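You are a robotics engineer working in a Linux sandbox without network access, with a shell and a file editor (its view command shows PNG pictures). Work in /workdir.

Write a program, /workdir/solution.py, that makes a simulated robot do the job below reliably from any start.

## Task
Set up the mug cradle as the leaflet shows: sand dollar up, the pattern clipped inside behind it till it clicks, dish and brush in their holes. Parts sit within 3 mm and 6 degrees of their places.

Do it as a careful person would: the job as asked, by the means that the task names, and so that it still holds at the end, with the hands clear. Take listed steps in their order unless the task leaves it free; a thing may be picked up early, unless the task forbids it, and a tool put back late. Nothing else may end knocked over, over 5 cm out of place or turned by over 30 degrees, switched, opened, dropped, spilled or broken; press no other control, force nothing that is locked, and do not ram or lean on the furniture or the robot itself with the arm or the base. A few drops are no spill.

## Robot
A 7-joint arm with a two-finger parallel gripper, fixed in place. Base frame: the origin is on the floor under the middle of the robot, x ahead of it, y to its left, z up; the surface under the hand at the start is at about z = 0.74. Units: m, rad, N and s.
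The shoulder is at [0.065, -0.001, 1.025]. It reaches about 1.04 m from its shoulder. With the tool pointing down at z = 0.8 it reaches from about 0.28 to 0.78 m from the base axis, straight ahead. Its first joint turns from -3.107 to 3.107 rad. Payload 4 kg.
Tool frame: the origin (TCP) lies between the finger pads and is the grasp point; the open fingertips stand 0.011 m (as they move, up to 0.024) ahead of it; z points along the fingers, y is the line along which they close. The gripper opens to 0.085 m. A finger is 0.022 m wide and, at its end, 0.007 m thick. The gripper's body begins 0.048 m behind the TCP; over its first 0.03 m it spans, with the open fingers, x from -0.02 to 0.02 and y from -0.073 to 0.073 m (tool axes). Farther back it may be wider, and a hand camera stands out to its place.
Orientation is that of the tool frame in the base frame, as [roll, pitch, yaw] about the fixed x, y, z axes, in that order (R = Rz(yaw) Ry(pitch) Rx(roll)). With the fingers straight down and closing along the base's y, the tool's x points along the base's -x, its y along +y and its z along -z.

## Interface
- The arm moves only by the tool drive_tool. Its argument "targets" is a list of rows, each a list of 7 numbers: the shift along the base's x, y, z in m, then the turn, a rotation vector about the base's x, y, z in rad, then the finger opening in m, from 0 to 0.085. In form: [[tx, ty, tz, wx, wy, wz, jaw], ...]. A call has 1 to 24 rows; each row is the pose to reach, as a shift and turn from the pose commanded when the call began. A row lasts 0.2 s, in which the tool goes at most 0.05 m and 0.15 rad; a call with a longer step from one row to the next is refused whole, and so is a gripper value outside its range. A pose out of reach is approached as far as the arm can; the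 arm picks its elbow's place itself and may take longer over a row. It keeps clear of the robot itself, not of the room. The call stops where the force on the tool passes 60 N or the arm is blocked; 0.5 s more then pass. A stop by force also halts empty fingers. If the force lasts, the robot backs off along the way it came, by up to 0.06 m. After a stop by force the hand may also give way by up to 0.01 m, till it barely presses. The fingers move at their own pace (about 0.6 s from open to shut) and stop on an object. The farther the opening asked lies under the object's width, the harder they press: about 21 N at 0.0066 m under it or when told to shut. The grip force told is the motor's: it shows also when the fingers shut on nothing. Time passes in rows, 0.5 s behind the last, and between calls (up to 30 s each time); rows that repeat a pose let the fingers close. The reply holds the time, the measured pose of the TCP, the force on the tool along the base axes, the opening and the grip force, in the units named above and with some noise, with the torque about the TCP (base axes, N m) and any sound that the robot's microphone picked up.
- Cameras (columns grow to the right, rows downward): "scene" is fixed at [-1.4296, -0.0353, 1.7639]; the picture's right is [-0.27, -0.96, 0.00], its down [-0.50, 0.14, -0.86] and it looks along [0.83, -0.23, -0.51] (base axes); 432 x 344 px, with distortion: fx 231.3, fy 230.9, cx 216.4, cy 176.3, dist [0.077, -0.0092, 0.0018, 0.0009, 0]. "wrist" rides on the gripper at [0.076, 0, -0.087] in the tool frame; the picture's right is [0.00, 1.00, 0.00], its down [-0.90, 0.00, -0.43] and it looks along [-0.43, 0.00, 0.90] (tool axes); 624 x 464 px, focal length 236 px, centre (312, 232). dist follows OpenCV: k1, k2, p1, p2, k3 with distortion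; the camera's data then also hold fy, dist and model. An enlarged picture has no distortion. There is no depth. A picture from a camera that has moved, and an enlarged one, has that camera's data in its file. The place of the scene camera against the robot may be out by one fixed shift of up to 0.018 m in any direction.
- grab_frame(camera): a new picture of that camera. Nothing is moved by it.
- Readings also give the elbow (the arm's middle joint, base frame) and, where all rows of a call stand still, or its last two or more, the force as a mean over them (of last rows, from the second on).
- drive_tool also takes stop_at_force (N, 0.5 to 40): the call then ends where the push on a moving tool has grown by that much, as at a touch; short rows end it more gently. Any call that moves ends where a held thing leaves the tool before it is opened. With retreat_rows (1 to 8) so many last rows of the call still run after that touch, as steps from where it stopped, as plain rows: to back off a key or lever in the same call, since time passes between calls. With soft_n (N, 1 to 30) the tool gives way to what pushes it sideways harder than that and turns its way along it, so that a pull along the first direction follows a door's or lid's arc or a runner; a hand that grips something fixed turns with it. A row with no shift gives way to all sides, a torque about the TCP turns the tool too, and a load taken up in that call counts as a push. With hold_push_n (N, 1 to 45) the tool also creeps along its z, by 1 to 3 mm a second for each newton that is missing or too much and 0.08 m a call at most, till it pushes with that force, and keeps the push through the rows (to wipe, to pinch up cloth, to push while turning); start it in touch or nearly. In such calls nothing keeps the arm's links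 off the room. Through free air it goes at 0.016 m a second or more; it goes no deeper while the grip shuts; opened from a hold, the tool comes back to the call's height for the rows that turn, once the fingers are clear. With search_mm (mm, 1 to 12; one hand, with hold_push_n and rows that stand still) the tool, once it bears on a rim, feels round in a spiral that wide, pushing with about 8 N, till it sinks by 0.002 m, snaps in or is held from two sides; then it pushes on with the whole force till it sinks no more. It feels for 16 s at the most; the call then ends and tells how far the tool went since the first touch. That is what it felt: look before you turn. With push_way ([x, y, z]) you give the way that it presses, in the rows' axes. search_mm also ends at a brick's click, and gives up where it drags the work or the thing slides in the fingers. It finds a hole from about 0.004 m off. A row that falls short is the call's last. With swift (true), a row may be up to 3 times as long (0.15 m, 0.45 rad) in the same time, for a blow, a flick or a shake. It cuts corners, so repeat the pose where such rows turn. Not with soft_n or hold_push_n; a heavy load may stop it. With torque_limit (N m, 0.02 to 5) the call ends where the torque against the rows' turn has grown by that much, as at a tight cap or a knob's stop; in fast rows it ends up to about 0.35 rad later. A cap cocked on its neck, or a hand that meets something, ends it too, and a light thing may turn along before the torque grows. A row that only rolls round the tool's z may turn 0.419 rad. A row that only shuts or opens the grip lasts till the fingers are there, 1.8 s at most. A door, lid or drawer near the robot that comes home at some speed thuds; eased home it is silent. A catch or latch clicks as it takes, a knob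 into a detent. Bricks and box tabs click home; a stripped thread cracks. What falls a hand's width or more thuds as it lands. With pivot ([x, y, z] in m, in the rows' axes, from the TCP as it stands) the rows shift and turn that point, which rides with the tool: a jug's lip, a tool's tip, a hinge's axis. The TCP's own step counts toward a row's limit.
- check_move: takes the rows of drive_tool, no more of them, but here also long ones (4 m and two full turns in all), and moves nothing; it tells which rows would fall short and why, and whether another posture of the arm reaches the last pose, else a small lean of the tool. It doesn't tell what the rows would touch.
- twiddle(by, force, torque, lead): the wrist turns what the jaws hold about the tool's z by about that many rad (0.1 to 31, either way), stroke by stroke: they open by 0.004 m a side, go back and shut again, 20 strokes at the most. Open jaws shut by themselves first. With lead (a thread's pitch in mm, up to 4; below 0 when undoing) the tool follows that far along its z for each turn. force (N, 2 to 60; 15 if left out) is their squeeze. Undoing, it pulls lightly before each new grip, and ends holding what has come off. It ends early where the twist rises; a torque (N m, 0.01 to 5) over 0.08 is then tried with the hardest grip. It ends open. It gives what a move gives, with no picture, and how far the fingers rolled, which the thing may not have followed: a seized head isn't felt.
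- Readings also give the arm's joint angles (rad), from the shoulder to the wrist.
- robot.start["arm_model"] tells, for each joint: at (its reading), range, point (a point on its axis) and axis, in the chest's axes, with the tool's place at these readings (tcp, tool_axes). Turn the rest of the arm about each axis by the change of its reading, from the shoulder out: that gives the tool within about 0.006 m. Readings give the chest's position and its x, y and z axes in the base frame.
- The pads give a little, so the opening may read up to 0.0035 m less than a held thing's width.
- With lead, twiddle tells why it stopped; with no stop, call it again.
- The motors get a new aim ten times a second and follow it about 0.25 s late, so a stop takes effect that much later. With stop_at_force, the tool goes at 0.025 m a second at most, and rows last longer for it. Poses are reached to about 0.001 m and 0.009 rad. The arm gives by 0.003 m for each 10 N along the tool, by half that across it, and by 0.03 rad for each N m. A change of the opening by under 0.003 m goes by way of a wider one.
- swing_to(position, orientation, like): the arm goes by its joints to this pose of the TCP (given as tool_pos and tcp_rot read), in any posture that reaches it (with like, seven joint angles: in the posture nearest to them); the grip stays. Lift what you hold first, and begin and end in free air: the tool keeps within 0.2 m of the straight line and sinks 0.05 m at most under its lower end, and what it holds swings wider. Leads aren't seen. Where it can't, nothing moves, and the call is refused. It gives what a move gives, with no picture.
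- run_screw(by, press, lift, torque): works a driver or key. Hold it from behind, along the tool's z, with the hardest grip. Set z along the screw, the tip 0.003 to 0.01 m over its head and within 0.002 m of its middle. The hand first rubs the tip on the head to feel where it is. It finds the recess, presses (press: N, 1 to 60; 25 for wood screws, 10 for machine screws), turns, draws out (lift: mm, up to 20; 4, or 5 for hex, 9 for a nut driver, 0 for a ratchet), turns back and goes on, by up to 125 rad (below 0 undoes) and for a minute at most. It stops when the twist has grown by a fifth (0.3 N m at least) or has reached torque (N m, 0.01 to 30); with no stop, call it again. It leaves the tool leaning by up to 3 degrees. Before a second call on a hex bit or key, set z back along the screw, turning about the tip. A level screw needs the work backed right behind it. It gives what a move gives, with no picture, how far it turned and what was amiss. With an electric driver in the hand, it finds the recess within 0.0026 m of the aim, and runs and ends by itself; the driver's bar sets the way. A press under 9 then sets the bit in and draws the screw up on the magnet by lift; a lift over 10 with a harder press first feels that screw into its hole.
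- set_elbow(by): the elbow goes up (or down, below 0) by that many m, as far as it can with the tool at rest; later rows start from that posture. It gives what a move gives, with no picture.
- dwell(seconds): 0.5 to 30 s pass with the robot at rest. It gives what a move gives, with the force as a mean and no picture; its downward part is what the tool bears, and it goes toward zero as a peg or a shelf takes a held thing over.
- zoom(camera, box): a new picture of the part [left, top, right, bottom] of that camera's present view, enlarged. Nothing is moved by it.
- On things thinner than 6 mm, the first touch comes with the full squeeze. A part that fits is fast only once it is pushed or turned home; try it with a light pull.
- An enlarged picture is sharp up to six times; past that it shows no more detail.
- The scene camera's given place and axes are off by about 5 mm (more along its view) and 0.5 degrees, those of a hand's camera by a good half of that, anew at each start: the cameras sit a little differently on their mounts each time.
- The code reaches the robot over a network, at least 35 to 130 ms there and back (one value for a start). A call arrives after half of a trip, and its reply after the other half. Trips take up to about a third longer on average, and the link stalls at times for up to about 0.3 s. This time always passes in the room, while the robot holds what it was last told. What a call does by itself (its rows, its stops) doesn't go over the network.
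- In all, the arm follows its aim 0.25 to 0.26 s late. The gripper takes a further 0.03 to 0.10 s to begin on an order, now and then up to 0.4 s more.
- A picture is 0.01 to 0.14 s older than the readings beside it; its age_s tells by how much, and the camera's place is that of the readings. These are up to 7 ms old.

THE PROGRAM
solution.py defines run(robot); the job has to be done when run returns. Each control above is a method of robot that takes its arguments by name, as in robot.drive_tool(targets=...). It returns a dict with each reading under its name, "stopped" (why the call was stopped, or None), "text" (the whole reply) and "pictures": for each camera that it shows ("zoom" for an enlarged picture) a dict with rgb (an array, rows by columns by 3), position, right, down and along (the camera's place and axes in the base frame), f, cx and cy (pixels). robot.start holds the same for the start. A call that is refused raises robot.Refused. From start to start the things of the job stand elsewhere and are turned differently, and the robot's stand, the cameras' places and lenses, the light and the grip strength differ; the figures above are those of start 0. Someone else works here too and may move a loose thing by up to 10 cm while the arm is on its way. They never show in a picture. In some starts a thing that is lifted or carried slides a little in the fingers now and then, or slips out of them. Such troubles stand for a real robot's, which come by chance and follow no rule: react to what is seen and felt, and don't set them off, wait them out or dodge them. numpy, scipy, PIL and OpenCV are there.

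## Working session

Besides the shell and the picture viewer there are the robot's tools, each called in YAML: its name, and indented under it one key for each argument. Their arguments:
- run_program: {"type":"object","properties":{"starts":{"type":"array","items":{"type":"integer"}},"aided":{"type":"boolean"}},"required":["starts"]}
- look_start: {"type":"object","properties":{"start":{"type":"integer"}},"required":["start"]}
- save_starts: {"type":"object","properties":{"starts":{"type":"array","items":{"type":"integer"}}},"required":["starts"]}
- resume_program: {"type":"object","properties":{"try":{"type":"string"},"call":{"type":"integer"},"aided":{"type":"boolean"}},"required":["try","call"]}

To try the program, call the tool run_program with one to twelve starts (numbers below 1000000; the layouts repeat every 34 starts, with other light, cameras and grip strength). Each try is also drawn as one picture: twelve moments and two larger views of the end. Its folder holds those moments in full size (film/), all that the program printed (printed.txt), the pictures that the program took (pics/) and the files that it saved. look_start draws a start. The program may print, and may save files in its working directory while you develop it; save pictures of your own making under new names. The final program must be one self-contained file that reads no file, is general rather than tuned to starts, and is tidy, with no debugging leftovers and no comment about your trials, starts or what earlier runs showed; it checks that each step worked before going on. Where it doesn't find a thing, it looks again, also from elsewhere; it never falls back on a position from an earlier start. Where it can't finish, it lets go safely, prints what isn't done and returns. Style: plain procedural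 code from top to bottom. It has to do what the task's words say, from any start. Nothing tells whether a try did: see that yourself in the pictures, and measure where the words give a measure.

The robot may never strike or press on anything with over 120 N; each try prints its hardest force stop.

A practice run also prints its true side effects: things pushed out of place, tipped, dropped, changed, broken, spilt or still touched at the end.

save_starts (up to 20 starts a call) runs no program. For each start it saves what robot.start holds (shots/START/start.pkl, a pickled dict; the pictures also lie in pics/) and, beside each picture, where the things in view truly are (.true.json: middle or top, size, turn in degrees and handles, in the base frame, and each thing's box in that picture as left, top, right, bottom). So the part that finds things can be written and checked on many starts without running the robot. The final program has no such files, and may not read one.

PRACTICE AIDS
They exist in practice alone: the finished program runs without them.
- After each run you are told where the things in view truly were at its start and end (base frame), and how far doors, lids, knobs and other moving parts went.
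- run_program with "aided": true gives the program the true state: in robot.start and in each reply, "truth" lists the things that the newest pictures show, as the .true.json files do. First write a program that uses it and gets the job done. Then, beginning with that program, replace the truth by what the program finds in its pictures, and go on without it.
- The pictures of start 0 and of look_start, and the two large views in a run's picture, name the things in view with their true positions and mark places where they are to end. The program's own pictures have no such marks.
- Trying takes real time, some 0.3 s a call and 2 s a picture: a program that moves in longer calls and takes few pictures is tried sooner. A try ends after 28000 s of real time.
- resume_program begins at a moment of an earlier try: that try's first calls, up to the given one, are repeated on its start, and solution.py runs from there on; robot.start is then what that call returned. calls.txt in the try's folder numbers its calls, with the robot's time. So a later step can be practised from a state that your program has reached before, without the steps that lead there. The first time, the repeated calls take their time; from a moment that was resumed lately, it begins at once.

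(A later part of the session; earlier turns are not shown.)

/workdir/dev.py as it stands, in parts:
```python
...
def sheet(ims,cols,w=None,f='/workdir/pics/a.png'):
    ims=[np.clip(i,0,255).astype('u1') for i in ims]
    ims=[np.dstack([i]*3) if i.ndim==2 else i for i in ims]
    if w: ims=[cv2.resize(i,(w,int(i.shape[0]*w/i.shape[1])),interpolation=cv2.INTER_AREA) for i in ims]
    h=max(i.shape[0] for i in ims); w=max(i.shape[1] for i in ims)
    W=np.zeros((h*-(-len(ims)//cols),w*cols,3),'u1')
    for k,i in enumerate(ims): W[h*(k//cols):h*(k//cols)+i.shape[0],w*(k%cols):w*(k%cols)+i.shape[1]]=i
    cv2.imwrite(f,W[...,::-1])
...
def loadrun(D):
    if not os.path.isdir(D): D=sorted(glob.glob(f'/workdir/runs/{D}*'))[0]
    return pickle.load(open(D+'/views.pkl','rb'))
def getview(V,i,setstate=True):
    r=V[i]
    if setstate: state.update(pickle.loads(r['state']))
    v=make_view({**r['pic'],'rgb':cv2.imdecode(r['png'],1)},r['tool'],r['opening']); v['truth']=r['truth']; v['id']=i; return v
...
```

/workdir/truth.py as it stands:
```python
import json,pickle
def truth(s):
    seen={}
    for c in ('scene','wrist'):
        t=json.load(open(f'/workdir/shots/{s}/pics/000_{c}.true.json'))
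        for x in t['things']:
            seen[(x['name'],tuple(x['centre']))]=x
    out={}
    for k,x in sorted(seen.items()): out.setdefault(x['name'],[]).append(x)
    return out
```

```bash
cd /workdir && cat src/40_camera.py src/50_base.py src/55_outline.py
```

```text
# ---------------------------------------------------------------- the hand camera

def project(view, points, eye=None):
    """Where points of the base frame lie in a picture."""
    local = apply(inverse(view["tool"] @ (state["eye"] if eye is None else eye)), points)
    return view["f"] * local[..., :2] / np.maximum(local[..., 2:], 0.005) + view["centre"]


def on_level(view, pixels, height):
    """Where the rays through the pixels meet a level plane."""
    camera = view["tool"] @ state["eye"]
    flat = (np.asarray(pixels, float) - view["centre"]) / view["f"]
    rays = flat @ camera[:3, :2].T + camera[:3, 2]
    return camera[:3, 3] + rays * (height - camera[2, 3]) / np.minimum(rays[..., 2:], -1e-3)


def sample(image, pixels):
    pixels = pixels.astype(np.float32)
    return cv2.remap(image, pixels[..., 0], pixels[..., 1], cv2.INTER_LINEAR)


def silhouette(view, pieces, pose):
    """The mask that convex pieces cover in a picture."""
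    mask = np.zeros(view["rgb"].shape[:2], np.uint8)
    for piece in pieces:
        pixels = np.clip(project(view, apply(pose, piece)), -1e4, 1e4)
        cv2.fillConvexPoly(mask, cv2.convexHull(np.round(pixels * 8).astype(np.int32)), 1, shift=3)
    return mask


def fingertip(opening):
    """How far the fingertips stand ahead of the TCP."""
    return -0.033 + np.sqrt(0.057 ** 2 - (opening / 2 - 0.006) ** 2)


def hand_pieces(opening):
    """The pieces of the gripper that show in its own pictures."""
    half, tip = opening / 2, fingertip(opening)
    finger = [box((-0.0115, 0.0115), (half - 0.001, half + 0.007), (tip - 0.04, tip - 0.0022)),
              box((-0.0115, 0.0115), (half, half + 0.0125), (tip - 0.04, tip - 0.011)),
              np.vstack([box((-0.016, 0.016), (half, half + 0.03), (tip - 0.04,)),
                         box((-0.021, 0.021), (half - 0.003, half + 0.034), (tip - 0.052,)),
                         box((-0.021, 0.021), (0.005, 0.075), (-0.085,))])]
    return finger + [piece * [1, -1, 1] for piece in finger] + [box((-0.03, 0.03), (-0.035, 0.035), (-0.09, -0.06))]


def make_view(picture, tool, opening):
    view = {"rgb": cv2.GaussianBlur(picture["rgb"].astype(np.float32), (0, 0), 0.7), "tool": tool,
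            "f": picture["f"], "centre": np.array([picture["cx"], picture["cy"]]) - 0.5}
    view["free"] = 1 - silhouette(view, hand_pieces(opening), tool).astype(np.float32)
    return view


def snap(robot, points=None):
    """Takes a picture with the hand camera, enlarged round the points if any are given."""
    if points is None:
        picture = robot.grab_frame(camera="wrist")["pictures"]["wrist"]
    else:
        size = state["lens"]["size"]
        pixels = np.clip(project({**state["lens"], "tool": state["tool"]}, points), 0, size)
        half = size / 2 * np.clip(np.max((np.ptp(pixels, axis=0) + 12) / size), 0.2, 1)
        middle = np.clip((pixels.min(0) + pixels.max(0)) / 2, half, size - half)
        window = [int(round(v)) for v in (*(middle - half), *(middle + half))]
        picture = robot.zoom(camera="wrist", box=window)["pictures"]["zoom"]
    return make_view(picture, state["tool"], state["opening"])


def uncovered(view, skip=()):
    """The view with all known things masked out, but for the named ones."""
    poses = {**state["seen"], **({state["held"]: view["tool"] @ state["grip"]} if state["held"] else {})}
    hidden = np.zeros(view["free"].shape, np.uint8)
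    for name, pose in poses.items():
        if name not in skip and name not in state["lost"] and apply(inverse(view["tool"] @ state["eye"]), pose[:3, 3])[2] > 0.04:
            hidden |= silhouette(view, body(KINDS[name]), pose)
    return {**view, "free": view["free"] * (1 - hidden)}


def image_normals(view, points, tangents, outward):
    """The pixels of edge points, and the edges' outward normals in the picture."""
    pixels = project(view, points)
    normals = unit(project(view, points + 1e-4 * tangents) - pixels)[:, ::-1] * [1, -1]
    side = np.sum(normals * (project(view, points + 1e-4 * outward) - pixels), 1)
    return pixels, normals * np.where(side < 0, -1, 1)[:, None]


def search_edges(view, points, pixels, normals, reach, response, least):
    """Looks along each normal for the peak of a response; gives the matches as a dict."""
    if not len(points):
        return {"view": view, "points": points, "normals": normals, "visible": 0, "pixels": pixels}
    offsets = np.arange(-reach - 4, reach + 4.01, 0.25)
    track = pixels[:, None] + offsets[None, :, None] * normals[:, None]
    score = response(track)[:, 16:-16]
    offsets = offsets[16:-16]
    peak = np.argmax(score * (1 - 0.4 * (offsets / reach) ** 2), 1)
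    rows = np.arange(len(peak))
    for _ in range(4):
        peak = np.clip(peak, 1, len(offsets) - 2)
        around = score[rows[:, None], peak[:, None] + [-1, 0, 1]]
        summit, peak = peak, peak + np.argmax(around, 1) - 1
    before, at, after = around.T
    found = offsets[summit] + 0.125 * (after - before) / np.maximum(2 * at - before - after, 1e-6)
    visible = sample(view["free"], track[:, 8:-8]).min(1) > 0.99
    good = visible & (at > least) & (summit == peak)
    return {"view": view, "points": points[good], "normals": normals[good], "visible": int(visible.sum()),
            "pixels": (pixels + found[:, None] * normals)[good]}


def match_edges(view, pose, edges, colour, reach):
    """Matches edges, given as points, directions in which a colour grows (or any changes), and their faces' normals."""
    points, outward, facing = edges
    outward, facing = outward @ pose[:3, :3].T, facing @ pose[:3, :3].T
    pixels, normals = image_normals(view, apply(pose, points), np.cross(outward, facing), outward)

    def growth(track):
        change = 4 * gaussian_filter1d(sample(view["rgb"], track), 1.6, axis=1, order=1)
        return np.linalg.norm(change, axis=2) if colour is None else change @ colour

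    return search_edges(view, points, pixels, normals, reach, growth, 3)


def misfit(matches, pose, eye=None):
    """How far, in pixels, the model's edges lie from the matched ones."""
    return np.concatenate([np.sum((project(m["view"], apply(pose, m["points"]), eye) - m["pixels"]) * m["normals"], 1)
                           for m in matches])


def robust_fit(residual, values, spread, scale):
    """Gauss-Newton with outlier weights; spread is how far each value may be expected from zero."""
    for _ in range(5):
        error = residual(values)
        jacobian = np.column_stack([(residual(values + 1e-5 * e) - error) / 1e-5 for e in np.eye(len(values))]) * spread
        weight = 0.25 / (scale ** 2 + error ** 2)
        normal = jacobian.T @ (jacobian * weight[:, None]) + np.eye(len(values))
        values = values - spread * np.linalg.solve(normal, jacobian.T @ (weight * error) + values / spread)
    return values


def nudge(values):
    return shift(values[:3]) @ turn(values[3:6])


def agreement(matches, pose, within=1.0):
    """The share of the visible model edges that were found where the pose puts them."""
    return np.sum(abs(misfit(matches, pose)) < within) / max(sum(m["visible"] for m in matches), 20)


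# ---------------------------------------------------------------- finding the cradle base

def rectangle_edges(middle, half, spacing):
    points, normals = [], []
    for across, along, (a, b) in ((X, Y, half), (Y, X, half[::-1])):
        for side in (-1, 1):
            for t in np.linspace(-b + 3 * MM, b - 3 * MM, max(5, int(2 * b / spacing))):
                points.append(middle + side * a * across + t * along)
                normals.append(side * across)
    return np.array(points), np.array(normals)


@cache
def base_edges():
    """The edges of the base's top face, with directions towards the bright wood."""
    points, normals = rectangle_edges(np.zeros(3), BASE_HALF, 8 * MM)
    edges = [(points, -normals)]
    for name, middle in HOLES.items():
        bore = BORES.get(KINDS[name])
        edges.append((middle + ring(bore, 0, 24), ring(1, 0, 24)) if bore else rectangle_edges(middle, SLOT_HALF, 5 * MM))
    return np.vstack([e[0] for e in edges]), np.vstack([e[1] for e in edges]), Z


def level_grid(middle, half, cell):
    steps = np.arange(-round(half / cell), round(half / cell) + 1) * cell
    return middle + steps[None, :, None] * X + steps[:, None, None] * Y


def woodiness(rgb):
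    return ramp((rgb[..., 0] - rgb[..., 2]) / (rgb[..., 0] + 10), 0.15, 0.3)


def spot_base(view):
    """The likeliest pose of the base in a picture, and its score up to 1."""
    cell, half = 2.5 * MM, 72
    middle = on_level(view, [view["rgb"].shape[1] / 2, view["rgb"].shape[0] / 3], state["table"] + BASE_THICK)
    ground = level_grid(middle, 0.55, cell)
    pixels = project(view, ground)
    rgb, free = sample(view["rgb"], pixels), sample(view["free"], pixels) > 0.99
    wood = woodiness(rgb) * free
    disc = cv2.getStructuringElement(cv2.MORPH_ELLIPSE, (11, 11))
    grey = rgb[..., :2].mean(2)
    closed = cv2.morphologyEx(grey, cv2.MORPH_CLOSE, disc)
    dark = np.clip((closed - grey) / (closed + 10), 0, 0.3) * cv2.morphologyEx(wood, cv2.MORPH_CLOSE, disc) * free
    x, y = np.meshgrid(*[np.arange(-half, half + 1) * cell] * 2)
    face = ((abs(x) < BASE_HALF[0]) & (abs(y) < BASE_HALF[1])).astype(np.float32)
    cuts = np.zeros_like(face)
    for name, (a, b, _) in HOLES.items():
        if KINDS[name] == "saddle":
            cuts += (abs(x - a) < SLOT_HALF[0]) & (abs(y - b) < SLOT_HALF[1])
        elif name != "dish":
            cuts += 3 * (np.hypot(x - a, y - b) < BORES[KINDS[name]])
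    cuts = (cuts / cuts.sum() - face / face.sum()) / 0.3
    best = (-1, None)
    for degrees in range(0, 360, 4):
        spin = cv2.getRotationMatrix2D((half, half), -degrees, 1)
        score = (cv2.matchTemplate(dark, cv2.warpAffine(cuts, spin, cuts.shape), cv2.TM_CCORR)
                 * cv2.matchTemplate(wood, cv2.warpAffine(face / face.sum(), spin, cuts.shape), cv2.TM_CCORR))
        _, top, _, (column, row) = cv2.minMaxLoc(score)
        if top > best[0]:
            best = (top, shift(ground[row + half, column + half]) @ turn(Z * degrees * DEG))
    return best[1], best[0]


def fit_base(views, pose, reaches=(6, 4, 2, 1.5), calibrate=False):
    """Refines the base's pose; with calibrate also its height and the camera's place on the hand."""
    spread = np.r_[0.02, 0.02, 0.1 * MM if calibrate else 1e-6, 1e-6, 1e-6, 0.1,
                   np.repeat([4 * MM, 0.01], 3) * (1 if calibrate else 1e-4)]
    values, eye = np.zeros(12), state["eye"]
    for reach in reaches:
        matches = [match_edges(view, pose @ nudge(values), base_edges(), [0.8, 0.4, -0.2], reach) for view in views]
        values = robust_fit(lambda v: misfit(matches, pose @ nudge(v), eye @ nudge(v[6:])), values, spread, reach / 5)
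        if calibrate:
            state["eye"] = eye @ nudge(values[6:])
    return pose @ nudge(values), agreement(matches, pose @ nudge(values))


# ---------------------------------------------------------------- fitting parts to pictures

def likeness(kind, rgb):
    """How well colours suit a kind of part, from 0 to 1."""
    r, g, b = np.moveaxis(rgb * state["gain"] + 1, -1, 0)
    if kind == "saddle":
        return ramp(r, 150, 115) * ramp((r - g) / r, 0.1, 0.2) * ramp((r - g) / r, 0.56, 0.48)
    if kind == "peg":
        return ramp((r - g) / r, 0.3, 0.42) * ramp(r - g, 35, 55) * ramp((g - b) / r, 0.3, 0.22)
    green = (g - r) / np.maximum(b - r, 1)
    if kind == "clip":
        return ramp((b - r) / b, 0.15, 0.35) * ramp(b - g, 3, 12) * ramp(green, 0.55, 0.45)
    handle = ramp((b - r) / b, 0.04 + r / 1500, 0.08 + r / 600) * ramp(b - g, -3, 4) * ramp(green, 0.32, 0.42)
    return np.maximum(handle, ramp((r - b) / r, 0.62, 0.74) * ramp((g - b) / r, 0.22, 0.3))


def outline(view, pieces, pose):
    """Points of a shape that lie on its outline in a picture, their pixels and outward normals."""
    hulls, points, normals, owner = [], [], [], []
    for number, piece in enumerate(pieces):
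        pixels = np.clip(project(view, apply(pose, piece)), -3e3, 3e3).astype(np.float32)
        order = cv2.convexHull(pixels, returnPoints=False).ravel()
        order = np.r_[order, order[0]]
        sides = np.diff(pixels[order], axis=0)
        outward = unit(sides[:, ::-1] * [1, -1])
        length = np.r_[0, np.cumsum(np.linalg.norm(sides, axis=1))]
        place = np.interp(np.linspace(0, length[-1], 140, endpoint=False), length, np.arange(len(order)))
        side, part = np.minimum(place.astype(int), len(sides) - 1), (place % 1)[:, None]
        points.append(piece[order[side]] * (1 - part) + piece[order[side + 1]] * part)
        normals.append(outward[side])
        owner.append(np.full(len(side), number))
        hulls.append((outward, np.sum(outward * pixels[order[:-1]], 1)))
    points, normals, owner = np.vstack(points), np.vstack(normals), np.concatenate(owner)
    pixels = project(view, apply(pose, points))
    keep = np.ones(len(points), bool)
    for number, (outward, offset) in enumerate(hulls):
        keep &= (owner == number) | (((pixels + 2 * normals) @ outward.T - offset).max(1) > 0)
    return points[keep], pixels[keep], normals[keep]


def match_outline(view, kind, pose, reach, floor):
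    points, pixels, normals = outline(view, SHAPES[kind], pose)
    shown = apply(pose, points)[:, 2] > floor
    if kind == "brush":
        shown &= abs(points[:, 2] - 113 * MM) > 13 * MM
    if kind == "clip":
        shown &= (points[:, 2] > 12 * MM) | (towards_camera(view, pose, points)[:, 2] < 0.93)

    def colour_edge(track):
        rgb = sample(view["rgb"], track)
        like = likeness(kind, rgb)
        change = 4 * np.linalg.norm(gaussian_filter1d(rgb, 1.6, axis=1, order=1), axis=2)
        gate = np.roll(like, 10, 1) * (1 - 0.8 * np.roll(like, -12, 1))
        return change * cv2.dilate(gate, np.ones((1, 7)))

    return search_edges(view, points[shown], pixels[shown], normals[shown], reach, colour_edge, 3)


def match_rim(view, pose, reach):
    """Matches the mug's rim, which shows as a thin dark line."""
    points, radial = ring(RIM_RADIUS, MUG_HEIGHT, 120), ring(1, 0, 120) @ pose[:3, :3].T
    pixels, normals = image_normals(view, apply(pose, points), np.cross(radial, pose[:3, 2]), radial)
    width = np.median(abs(np.sum((project(view, apply(pose, points) + 2.6 * MM * radial) - pixels) * normals, 1)))
    sigma = np.clip(width / 2.2, 0.8, 3) * 4

    def dark_line(track):
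        return sigma ** 2 * gaussian_filter1d(np.log(sample(view["rgb"], track).mean(2) + 20), sigma, axis=1, order=2)

    shown = towards_camera(view, pose, points)[:, 2] > 0.3
    return search_edges(view, points[shown], pixels[shown], normals[shown], reach, dark_line, 0.04)


def towards_camera(view, pose, points):
    """Directions from points of a part to the camera, in the part's frame."""
    return unit((inverse(pose) @ view["tool"] @ state["eye"])[:3, 3] - points)


def match_emblem(view, pose, reach):
    """Matches the white sand dollar on the mug."""
    points, outward, facing = wall_edges(EMBLEM + [0, 0.7 * MM], 55.7 * MM)
    shown = np.sum(towards_camera(view, pose, points) * facing, 1) > 0.3
    return match_edges(view, pose, (points[shown], outward[shown], facing[shown]), [-1, 0, 0], reach)


def match_card(view, pose, reach):
    """Matches the edges of the clip's card and of the black sand dollar on it."""
    view = {**view, "free": view["free"] * (1 - silhouette(view, SHAPES["clip"], pose))}
    back, matches = inverse(CLIP_SEAT), []
    for figure, colour in ((CARD, None), (EMBLEM, [1, 0, 0])):
        points, outward, facing = wall_edges(figure, 51.4 * MM)
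        edges = apply(back, points), outward @ back[:3, :3].T, facing @ back[:3, :3].T
        matches.append(match_edges(view, pose, edges, colour, reach))
    return matches


def match_ferrule(view, pose, reach):
    """Matches the two ends of the brush's steel band."""
    points, facing = lathe([(5.4, 102), (4.2, 124)]), np.vstack([ring(1, 0)] * 2)
    shown = np.sum(towards_camera(view, pose, points) * facing, 1) > 0.4
    return match_edges(view, pose, (points[shown], Z * np.ones((shown.sum(), 1)), facing[shown]), [1, 0, -1], reach)


def match_part(view, kind, pose, reach, floor):
    if kind in MUGS:
        return [match_rim(view, pose, reach), match_emblem(view, pose, reach)]
    if kind == "dish":
        return [match_edges(view, pose, (ring(radius * MM, 24 * MM, 60), ring(side, 0, 60), Z), [0, 0, 1], reach)
                for radius, side in ((22.1, 1), (24.9, -1))]
    details = match_card(view, pose, reach) if kind == "clip" else [match_ferrule(view, pose, reach)] * (kind == "brush")
    return [match_outline(view, kind, pose, reach, floor)] + details


def fit_part(views, kind, pose, spread, pivot=None, reaches=(14, 8, 4, 2.5)):
    """Refines a part's pose and gives its agreement; spread is the leeway (mm, degrees) in the pivot's axes."""
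    middle = pose @ shift(np.vstack(SHAPES[kind]).mean(0))
    pivot = middle if pivot is None else pivot
    local, values = inverse(pivot) @ pose, np.zeros(6)
    spread = np.array(spread) * np.repeat([MM, DEG], 3) + 1e-6
    floor = state["table"] + (BASE_THICK + MM) * (pose[2, 2] > 0.7)
    grain = max(1, np.mean([0.3 * MM * view["f"] / gap(view["tool"] @ state["eye"], middle)[0] for view in views]))
    for reach in np.array(reaches) * grain:
        matches = [m for view in views for m in match_part(view, kind, pose, reach, floor)]
        values = robust_fit(lambda v: misfit(matches, pivot @ nudge(v) @ local), values, spread, reach / 4)
        pose = pivot @ nudge(values) @ local
    return pose, agreement(matches, pose, 1.5 * grain)
```

```bash
cd /workdir && cp -r src src_ctx4 && cat build.sh rec.py sub.py mkres.py dev.py t.py lg.sh kin.py
```

```text
#!/bin/bash
cd /workdir; cat src/[0-9]*.py "$@" rec.py > solution.py; python3 -c "import solution"

# ======== development recorder
import pickle as _pk, traceback as _tb, time as _time, sys as _sys
np.set_printoptions(precision=2,suppress=True,linewidth=200)
_LOG=[]; _VIEWS=[]; _TRUE={}; _TXT=[]
NAMES={'saddle':'notched saddle','peg':'red peg','dish':'paint dish','brush':'chubby blue brush','clip':'pattern clip','mug':'frosted glass mug'}
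def pp(T): return f"{np.round(T[:3,3]*1000,1)} {np.round(Rotation.from_matrix(T[:3,:3]).as_euler('xyz',degrees=True),1)}"
def dbg(*a): _TXT.append(f"[c{len(_LOG)} v{len(_VIEWS)-1}] "+' '.join(pp(x) if isinstance(x,np.ndarray) and x.shape==(4,4) else (f'{x:.4g}' if isinstance(x,(float,np.floating)) else str(x)) for x in a))
class _Rec:
    def __init__(s,r): s.r=r; s.start=r.start; s.Refused=r.Refused
    def __getattr__(s,n):
        f=getattr(s.r,n)
        def g(**k):
            who='/'.join(x.name for x in _tb.extract_stack()[-5:-1])
            try: r=f(**k)
            except s.Refused as e:
                _LOG.append(f'{len(_LOG)+1} {n} REFUSED {e} {who}'); dbg('REFUSED',n,e); raise
            o={a:b for a,b in k.items() if a not in('targets','like','position','orientation')}
            L=f"{len(_LOG)+1} {n[:5]} {len(k.get('targets',[]))} {o or ''} "
            if 'tool_pos' in r:
                known=('t:','tool_pos','tcp_rot','contact_force','wrist_torque','opening','grip_force','joint angles','elbow','chest','truth','joints allow')
                extra=[l for l in r['text'].split('\n') if not l.startswith(known)]
                L+=f"t{r['t']} p{r['tool_pos']} F{r['contact_force']} M{r['wrist_torque']} o{r['opening']} g{r['grip_force']} q{np.round(r['joint angles'],1)} {r['stopped'] or ''} {extra or ''}"
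                snd=[l for l in extra if any(w in l for w in ('heard','left','reach','slid'))]
                if snd: dbg('   !',snd)
            elif any(w in r['text'] for w in ('sound','click','thud','heard')): dbg('   !!',r['text'][:300])
            if r.get('truth'): _TRUE['now']=r['truth']; _TRUE.setdefault('all',[]).append((len(_LOG)+1,r['truth']))
            _LOG.append(L+' '+who); return r
        return g
_mv=make_view
def make_view(picture,tool,opening):
    _VIEWS.append(dict(png=cv2.imencode('.png',picture['rgb'])[1],pic={k:v for k,v in picture.items() if k!='rgb'},tool=tool,opening=opening,call=len(_LOG),truth=_TRUE.get('now'),who=[x.name for x in _tb.extract_stack()[-6:-2]],state=_pk.dumps({k:v for k,v in state.items() if k!='views'})))
    v=_mv(picture,tool,opening); v['id']=len(_VIEWS)-1; return v
_run=run
def run(robot):
    try: _run(_Rec(robot))
    except Exception: dbg(_tb.format_exc()); print('CRASH',_tb.format_exc()[-200:])
    finally:
        open('log.txt','w').write('\n'.join(_LOG)+'\n'); open('dbg.txt','w').write('\n'.join(_TXT)+'\n'); _pk.dump(_VIEWS,open('views.pkl','wb'))
import re
def sub(f,a,b):
    f='/workdir/src/'+[x for x in __import__('os').listdir('/workdir/src') if x.startswith(f)][0]
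    s=open(f).read(); assert s.count(a)==1,(f,a,s.count(a)); open(f,'w').write(s.replace(a,b))
def fn(name,new=''):
    "replace (or delete) a top-level function"
    import glob
    for f in glob.glob('/workdir/src/*.py'):
        s=open(f).read(); m=re.search(r'^(@cache\n)?def '+name+r'\(.*?(?=^\S|\Z)',s,re.S|re.M)
        if m:
            open(f,'w').write(s[:m.start()]+(new.strip('\n')+'\n\n\n' if new else '')+s[m.end():]); return
    raise KeyError(name)
# mkres.py RUN VIEW : writes res.py with that view's state; prints the call to resume at
from dev import *
import base64,zlib
r=loadrun(sys.argv[1])[int(sys.argv[2])]
open('/workdir/res.py','w').write(f'''
def restore():
    import base64,zlib,pickle
    state.clear(); state.update(pickle.loads(zlib.decompress(base64.b64decode({base64.b64encode(zlib.compress(r['state']))!r}))))
''')
print('call',r['call'])
import glob,pickle,types,time,sys,os
import numpy as np
np.set_printoptions(precision=2,suppress=True,linewidth=200)
for f in sorted(glob.glob('/workdir/src/[0-9]*.py')): exec(compile(open(f).read(),f,'exec'))
from truth import truth
def start(s):
    d=pickle.load(open(f'/workdir/shots/{s}/start.pkl','rb')); begin(types.SimpleNamespace(start=d)); return d
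def sheet(ims,cols,w=None,f='/workdir/pics/a.png'):
    ims=[np.clip(i,0,255).astype('u1') for i in ims]
    ims=[np.dstack([i]*3) if i.ndim==2 else i for i in ims]
    if w: ims=[cv2.resize(i,(w,int(i.shape[0]*w/i.shape[1])),interpolation=cv2.INTER_AREA) for i in ims]
    h=max(i.shape[0] for i in ims); w=max(i.shape[1] for i in ims)
    W=np.zeros((h*-(-len(ims)//cols),w*cols,3),'u1')
    for k,i in enumerate(ims): W[h*(k//cols):h*(k//cols)+i.shape[0],w*(k%cols):w*(k%cols)+i.shape[1]]=i
    cv2.imwrite(f,W[...,::-1])
def pp(T): return f"{np.round(T[:3,3]*1000,1)} {np.round(Rotation.from_matrix(T[:3,:3]).as_euler('xyz',degrees=True),1)}"
NAMES={'saddle':'notched saddle','peg':'red peg','dish':'paint dish','brush':'chubby blue brush','clip':'pattern clip','mug':'frosted glass mug'}
def tpose(kind,x):
    T=shift([*x['centre'][:2],x['foot_top_z'][0]])@turn(Z*x['yaw']*DEG)
    if kind=='clip': T=T@shift([0,-0.002,0.063])
    if kind=='mug': T=T@shift([0.0205,0,0])@turn(Z*np.pi)
    return T
def loadrun(D):
    if not os.path.isdir(D): D=sorted(glob.glob(f'/workdir/runs/{D}*'))[0]
    return pickle.load(open(D+'/views.pkl','rb'))
def getview(V,i,setstate=True):
    r=V[i]
    if setstate: state.update(pickle.loads(r['state']))
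    v=make_view({**r['pic'],'rgb':cv2.imdecode(r['png'],1)},r['tool'],r['opening']); v['truth']=r['truth']; v['id']=i; return v
def draw(v,kind,pose,col=(0,255,0),im=None):
    im=v['rgb'].copy() if im is None else im
    for p in outline(v,SHAPES[kind],pose)[1]: cv2.circle(im,(int(p[0]*8),int(p[1]*8)),4,col,-1,shift=3)
    return im
def calrun(s):
    V=loadrun(f'016_start{s}'); vs=[getview(V,i) for i in range(14)]
    B,a=fit_base([vs[i] for i in (1,4,5,7,8)],state['base'],(14,10,7,4,2,1.5),True); state['base']=B
    wood=apply(B,box(np.linspace(-0.12,0.12,20),np.linspace(-0.09,0.09,20),(0,)))
    state['gain']=(np.array([213,165,112])/np.median(sample(vs[1]['rgb'],project(vs[1],wood)[None])[0],0)).astype(np.float32)
    return vs
def dbg(*a): print('   ',' '.join(pp(x) if isinstance(x,np.ndarray) and x.shape==(4,4) else (f'{x:.3g}' if isinstance(x,(float,np.floating)) else str(x)) for x in a))
def crop(v,kind,P,size=(800,600),extra=None):
    px=outline(v,SHAPES[kind],P)[1][::3]
    if kind=='clip': px=np.vstack([px]+[project(v,apply(P@inverse(CLIP_SEAT),wall_edges(f,0.0514)[0])) for f in (CARD,EMBLEM)])
    if kind in MUGS: px=np.vstack([project(v,apply(P,q)) for q in (ring(RIM_RADIUS,MUG_HEIGHT,90),wall_edges(EMBLEM,0.056)[0],HANDLE)])
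    c=(px.min(0)+px.max(0))/2; sc=min(np.array(size)/np.ptp(px,axis=0))*0.85; lo=c-np.array(size)/2/sc
    im=cv2.warpAffine(v['rgb']*(0.7+0.3*v['free'][...,None]),np.array([[sc,0,-sc*lo[0]],[0,sc,-sc*lo[1]]]),size)
    for q in (px-lo)*sc: cv2.circle(im,(int(q[0]*8),int(q[1]*8)),14,(0,255,0),-1,shift=3)
    return im
from dev import *
ims=[]
for R,i,name in (('026_start11',13,'rear saddle'),('026_start11',13,'foot peg'),('026_start7',21,'foot peg'),('026_start4',22,'foot peg'),('031_start3',13,'rear saddle'),('031_start13',17,'front saddle')):
    V=loadrun(R); vs=[getview(V,k) for k in range(i,i+3)]; kind=KINDS[name]
    if R=='026_start11' and kind=='peg': name=max(('foot peg','handle peg'),key=lambda n:state['seen'][n][1,3])
    mid=state['seen'][name][:3,3]; t0=time.time()
    views=[uncovered(view,[o for o in KINDS if o==name or KINDS[o]!=kind]) for view in vs]
    fits=[]
    for sc,P in spot_fallen(views,kind,mid,0.2):
        Q,sh=fit_part(views,kind,P,(5,5,5,8,8,8)); fits.append((sc+sh,Q)); print(R,kind,f'{sc:.2f} {sh:.2f}',pp(Q))
    Q=max(fits,key=lambda f:f[0])[1]; pts=np.vstack(SHAPES[kind]); w=apply(Q,pts)
    print('   ',f'{time.time()-t0:.0f}s',apply(Q,(pts.min(0)+pts.max(0))/2)*1e3,w[:,2].min()*1e3,[(x['centre'],x['foot_top_z'],x['tilt']) for x in vs[1]['truth'] if x['name']==NAMES[kind] and x['tilt']>10])
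    ims+=[crop(v,kind,Q,(215,170)) for v in vs]
sheet(ims,6)
#!/bin/bash
# lg.sh RUN [exclude-regex]
grep -Ev "${2:-travel|detect|track base|look at|lower|first sight}" /workdir/runs/$1/dbg.txt | sed -E 's/  */ /g; s/\[ /[/g; s/ \]/]/g; s/-0\.([] ])/0\1/g; s/([0-9])\.([] ])/\1\2/g' | cut -c1-${3:-150}
# offline planning test over the layouts
from dev import *
def dbg(*a): pass
import dev; dev.dbg=dbg
REL={}
for s in map(int,sys.argv[1:]) if sys.argv[1:] else range(34):
    start(s); t=truth(s)
    if 'cradle base' not in t: print(s,'no base'); continue
    b=t['cradle base'][0]; B=shift([*b['centre'][:2],0.76])@turn(Z*b['yaw']*DEG); state.update(base=B,middle=B[:3,3],back=heading(bearing(B[:3,3])))
    L={k:[tpose(k,x) for x in t.get(n,[])] for k,n in NAMES.items()}
    for n in PARTS:
        if L[KINDS[n]]: state['seen'][n]=L[KINDS[n]].pop(0)
    if 'clip' in state['seen']:
        c=state['seen']['clip']; state['seen']['clip']=c@turn(X*(-5.7 if c[2,3]>0.83 else 2)*DEG); note_clip_stand()
    note_row(); out=[]; t0=time.time()
    state['joints']=postures(frame(B[:3,3]+Z*0.25,-Z,state['back']))[0]
    for n in PARTS:
        if n in state['seen']:
            try:
                w=plan(n,state['seen'][n],seat_of(n),grips(KINDS[n])); state['joints']=w['end joints']
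                out.append(f"{w['cost']:.1f}/{np.degrees(angle_between(w['grip'][:3,2],-Z))*np.sign(w['grip'][2,0]+1e-6):.0f}{'F' if min(w['start joints'][5],w['end joints'][5])<0 else ''}"+(f"(q4 {min(w['start joints'][3],w['end joints'][3]):.1f})" if min(w['start joints'][3],w['end joints'][3])<0.5 else ''))
            except Trouble: out.append('XXX')
        else: out.append('?')
        state['seen'][n]=seat_of(n)
    print(s,' '.join(f'{o:9}' for o in out),f'{time.time()-t0:.0f}s',flush=True)
```

```bash
cd /workdir && python3 t.py 2>&1 | cut -c1-200; cat show.py; for r in 026_start4 026_start7 026_start11 031_start3 031_start13; do echo $r; grep -n "left the tool" runs/$r/log.txt | cut -c1-330; done
```

```text
026_start11 saddle 0.58 0.93 [102.1 669.3 775.6] [86.2 77.8 76.3]
026_start11 saddle 0.57 0.93 [102.1 669.2 775.7] [88.  77.8 78.2]
026_start11 saddle 0.55 0.93 [102.1 669.3 775.5] [ -85.8  -77.8 -104.1]
026_start11 saddle 0.54 0.29 [113.2 663.9 781.1] [-151.7   -1.9  -14.2]
    1s [134.82 663.51 776.04] 757.2684714333171 [([0.135, 0.664, 0.776], [0.758, 0.794], 90)]
026_start11 peg 0.75 0.56 [157.3 656.3 808.3] [149.7 -17.3 108.2]
026_start11 peg 0.75 0.72 [195.2 698.  725.1] [-10.8 -46.5  38.5]
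026_start11 peg 0.74 0.62 [137.7 673.1 783.5] [121.4  -9.3  94. ]
026_start11 peg 0.73 0.62 [136.6 675.  780.1] [119.7 -14.4  90. ]
    1s [167.32 685.76 753.01] 720.3472240789469 [([0.152, 0.68, 0.766], [0.755, 0.777], 90)]
026_start7 peg 0.85 0.85 [513.  314.  772.4] [ 118.3   50.4 -174.7]
026_start7 peg 0.84 0.86 [536.3 389.1 747.4] [-71.7 -15.1 157.9]
026_start7 peg 0.69 0.85 [513.1 314.  771.9] [108.1  16.8 168.2]
026_start7 peg 0.68 0.88 [513.2 314.1 772.2] [ 118.3   50.5 -174.5]
    1s [524.65 351.54 759.9 ] 740.3325938603413 [([0.525, 0.351, 0.76], [0.738, 0.782], 72)]
026_start4 peg 0.87 0.90 [339.1 748.4 747.2] [ -89.8   -0.5 -122.2]
026_start4 peg 0.85 0.90 [409.  704.4 747.5] [  90.2   24.7 -122.1]
026_start4 peg 0.80 0.87 [409.5 705.2 743.9] [  87.    21.5 -122.5]
026_start4 peg 0.79 0.90 [339.1 748.4 747.4] [ -90.1    6.9 -122.2]
    1s [374.05 726.41 747.31] 739.2937154571094 [([0.374, 0.726, 0.748], [0.74, 0.756], 90)]
031_start3 saddle 0.59 0.86 [287.5 424.9 765.6] [ -35.3  -89.2 -176.1]
031_start3 saddle 0.58 0.34 [297.4 437.3 754.9] [-10.9  77.8 -59.4]
031_start3 saddle 0.57 0.30 [298.5 421.5 775.5] [-148.9   -2.1  -72.7]
031_start3 saddle 0.56 0.50 [303.5 437.8 762.3] [-179.9  -23.3  -50.6]
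    1s [315.89 407.55 765.93] 759.1877288295325 [([0.316, 0.407, 0.766], [0.76, 0.772], 90)]
031_start13 saddle 0.68 0.93 [ 62.1 708.3 764. ] [176.8 -89.3 109.1]
031_start13 saddle 0.62 0.92 [ 62.1 708.3 763.9] [-176.6   89.4  -70.7]
031_start13 saddle 0.59 0.93 [ 62.1 708.3 764.1] [177.7 -89.2 108.2]
031_start13 saddle 0.58 0.23 [ 19.7 719.8 801.3] [137.5 -23.9  67.3]
    1s [ 53.01 740.28 763.59] 757.2668351463797 [([0.053, 0.74, 0.764], [0.758, 0.77], 90)]
from dev import *
V=loadrun(sys.argv[1]); ims=[]
for i in sys.argv[4:]:
    im=cv2.imdecode(V[int(i)]['png'],1); cv2.putText(im,i,(5,25),0,0.9,(255,0,255),2); ims.append(im)
sheet(ims,int(sys.argv[2]),int(sys.argv[3]))
026_start4
71:71 drive 13  t138.9 p[0.3832, 0.6354, 0.8916] F[0.3, -0.7, -0.5] M[0.01, 0.01, 0.01] o0.0001 g30.2 q[ 1.   1.  -0.2  0.8 -0.   1.1  0.7] stopped in row 13: the held thing left the tool; the commanded pose is now the measured one ['mean force: [-0.33, -0.05, -0.82]', 'heard: thud', 'stopped in row 13: the held thing left the t
026_start7
73:73 drive 12  t135.3 p[0.4559, 0.3052, 0.8901] F[0.7, 0.3, -0.2] M[-0.05, 0.12, 0.01] o0.0 g16.4 q[ 1.1  0.7  0.7  1.6 -0.5  1.1 -0.2] stopped in row 10: the held thing left the tool; the commanded pose is now the measured one ['stopped in row 10: the held thing left the tool; the commanded pose is now the measured one'] carry
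026_start11
26:26 drive 21  t50.9 p[0.1866, 0.5574, 0.9467] F[2.2, 0.1, 0.7] M[-0.08, 0.29, 0.03] o0.0001 g17.1 q[ 1.3  0.7 -0.4  1.3  0.6  1.2  1.7] stopped in row 11: the held thing left the tool; the commanded pose is now the measured one ['stopped in row 11: the held thing left the tool; the commanded pose is now the measured one'] carr
031_start3
26:26 drive 15  t54.2 p[0.2835, 0.4182, 0.8643] F[1.0, -0.3, -0.9] M[-0.02, -0.01, 0.01] o0.0 g31.3 q[ 1.2  0.8  0.3  1.4 -0.3  1.3 -0.1] stopped in row 15: the held thing left the tool; the commanded pose is now the measured one ['mean force: [-0.21, -0.54, -1.42]', 'heard: thud', 'stopped in row 15: the held thing left the too
031_start13
45:45 drive 24  t81.1 p[0.1206, 0.6599, 0.942] F[1.4, 0.3, 0.4] M[-0.05, 0.13, 0.02] o0.0 g23.4 q[ 1.4  1.  -0.6  0.8  0.7  1.5  1.4] stopped in row 12: the held thing left the tool; the commanded pose is now the measured one ['heard: thud', 'stopped in row 12: the held thing left the tool; the commanded pose is now the measured
```

```bash
cd /workdir && cat > t2.py <<'E'
from dev import *
ims=[]
for R,i in (('026_start11',14),('026_start7',22),('026_start4',23),('031_start3',14),('031_start13',18)):
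    V=loadrun(R); ims.append(getview(V,i)['rgb'])
ims.append(getview(V,1)['rgb'])
sheet(ims,3,520)
E
python3 t2.py
```

```text
(no output)
```

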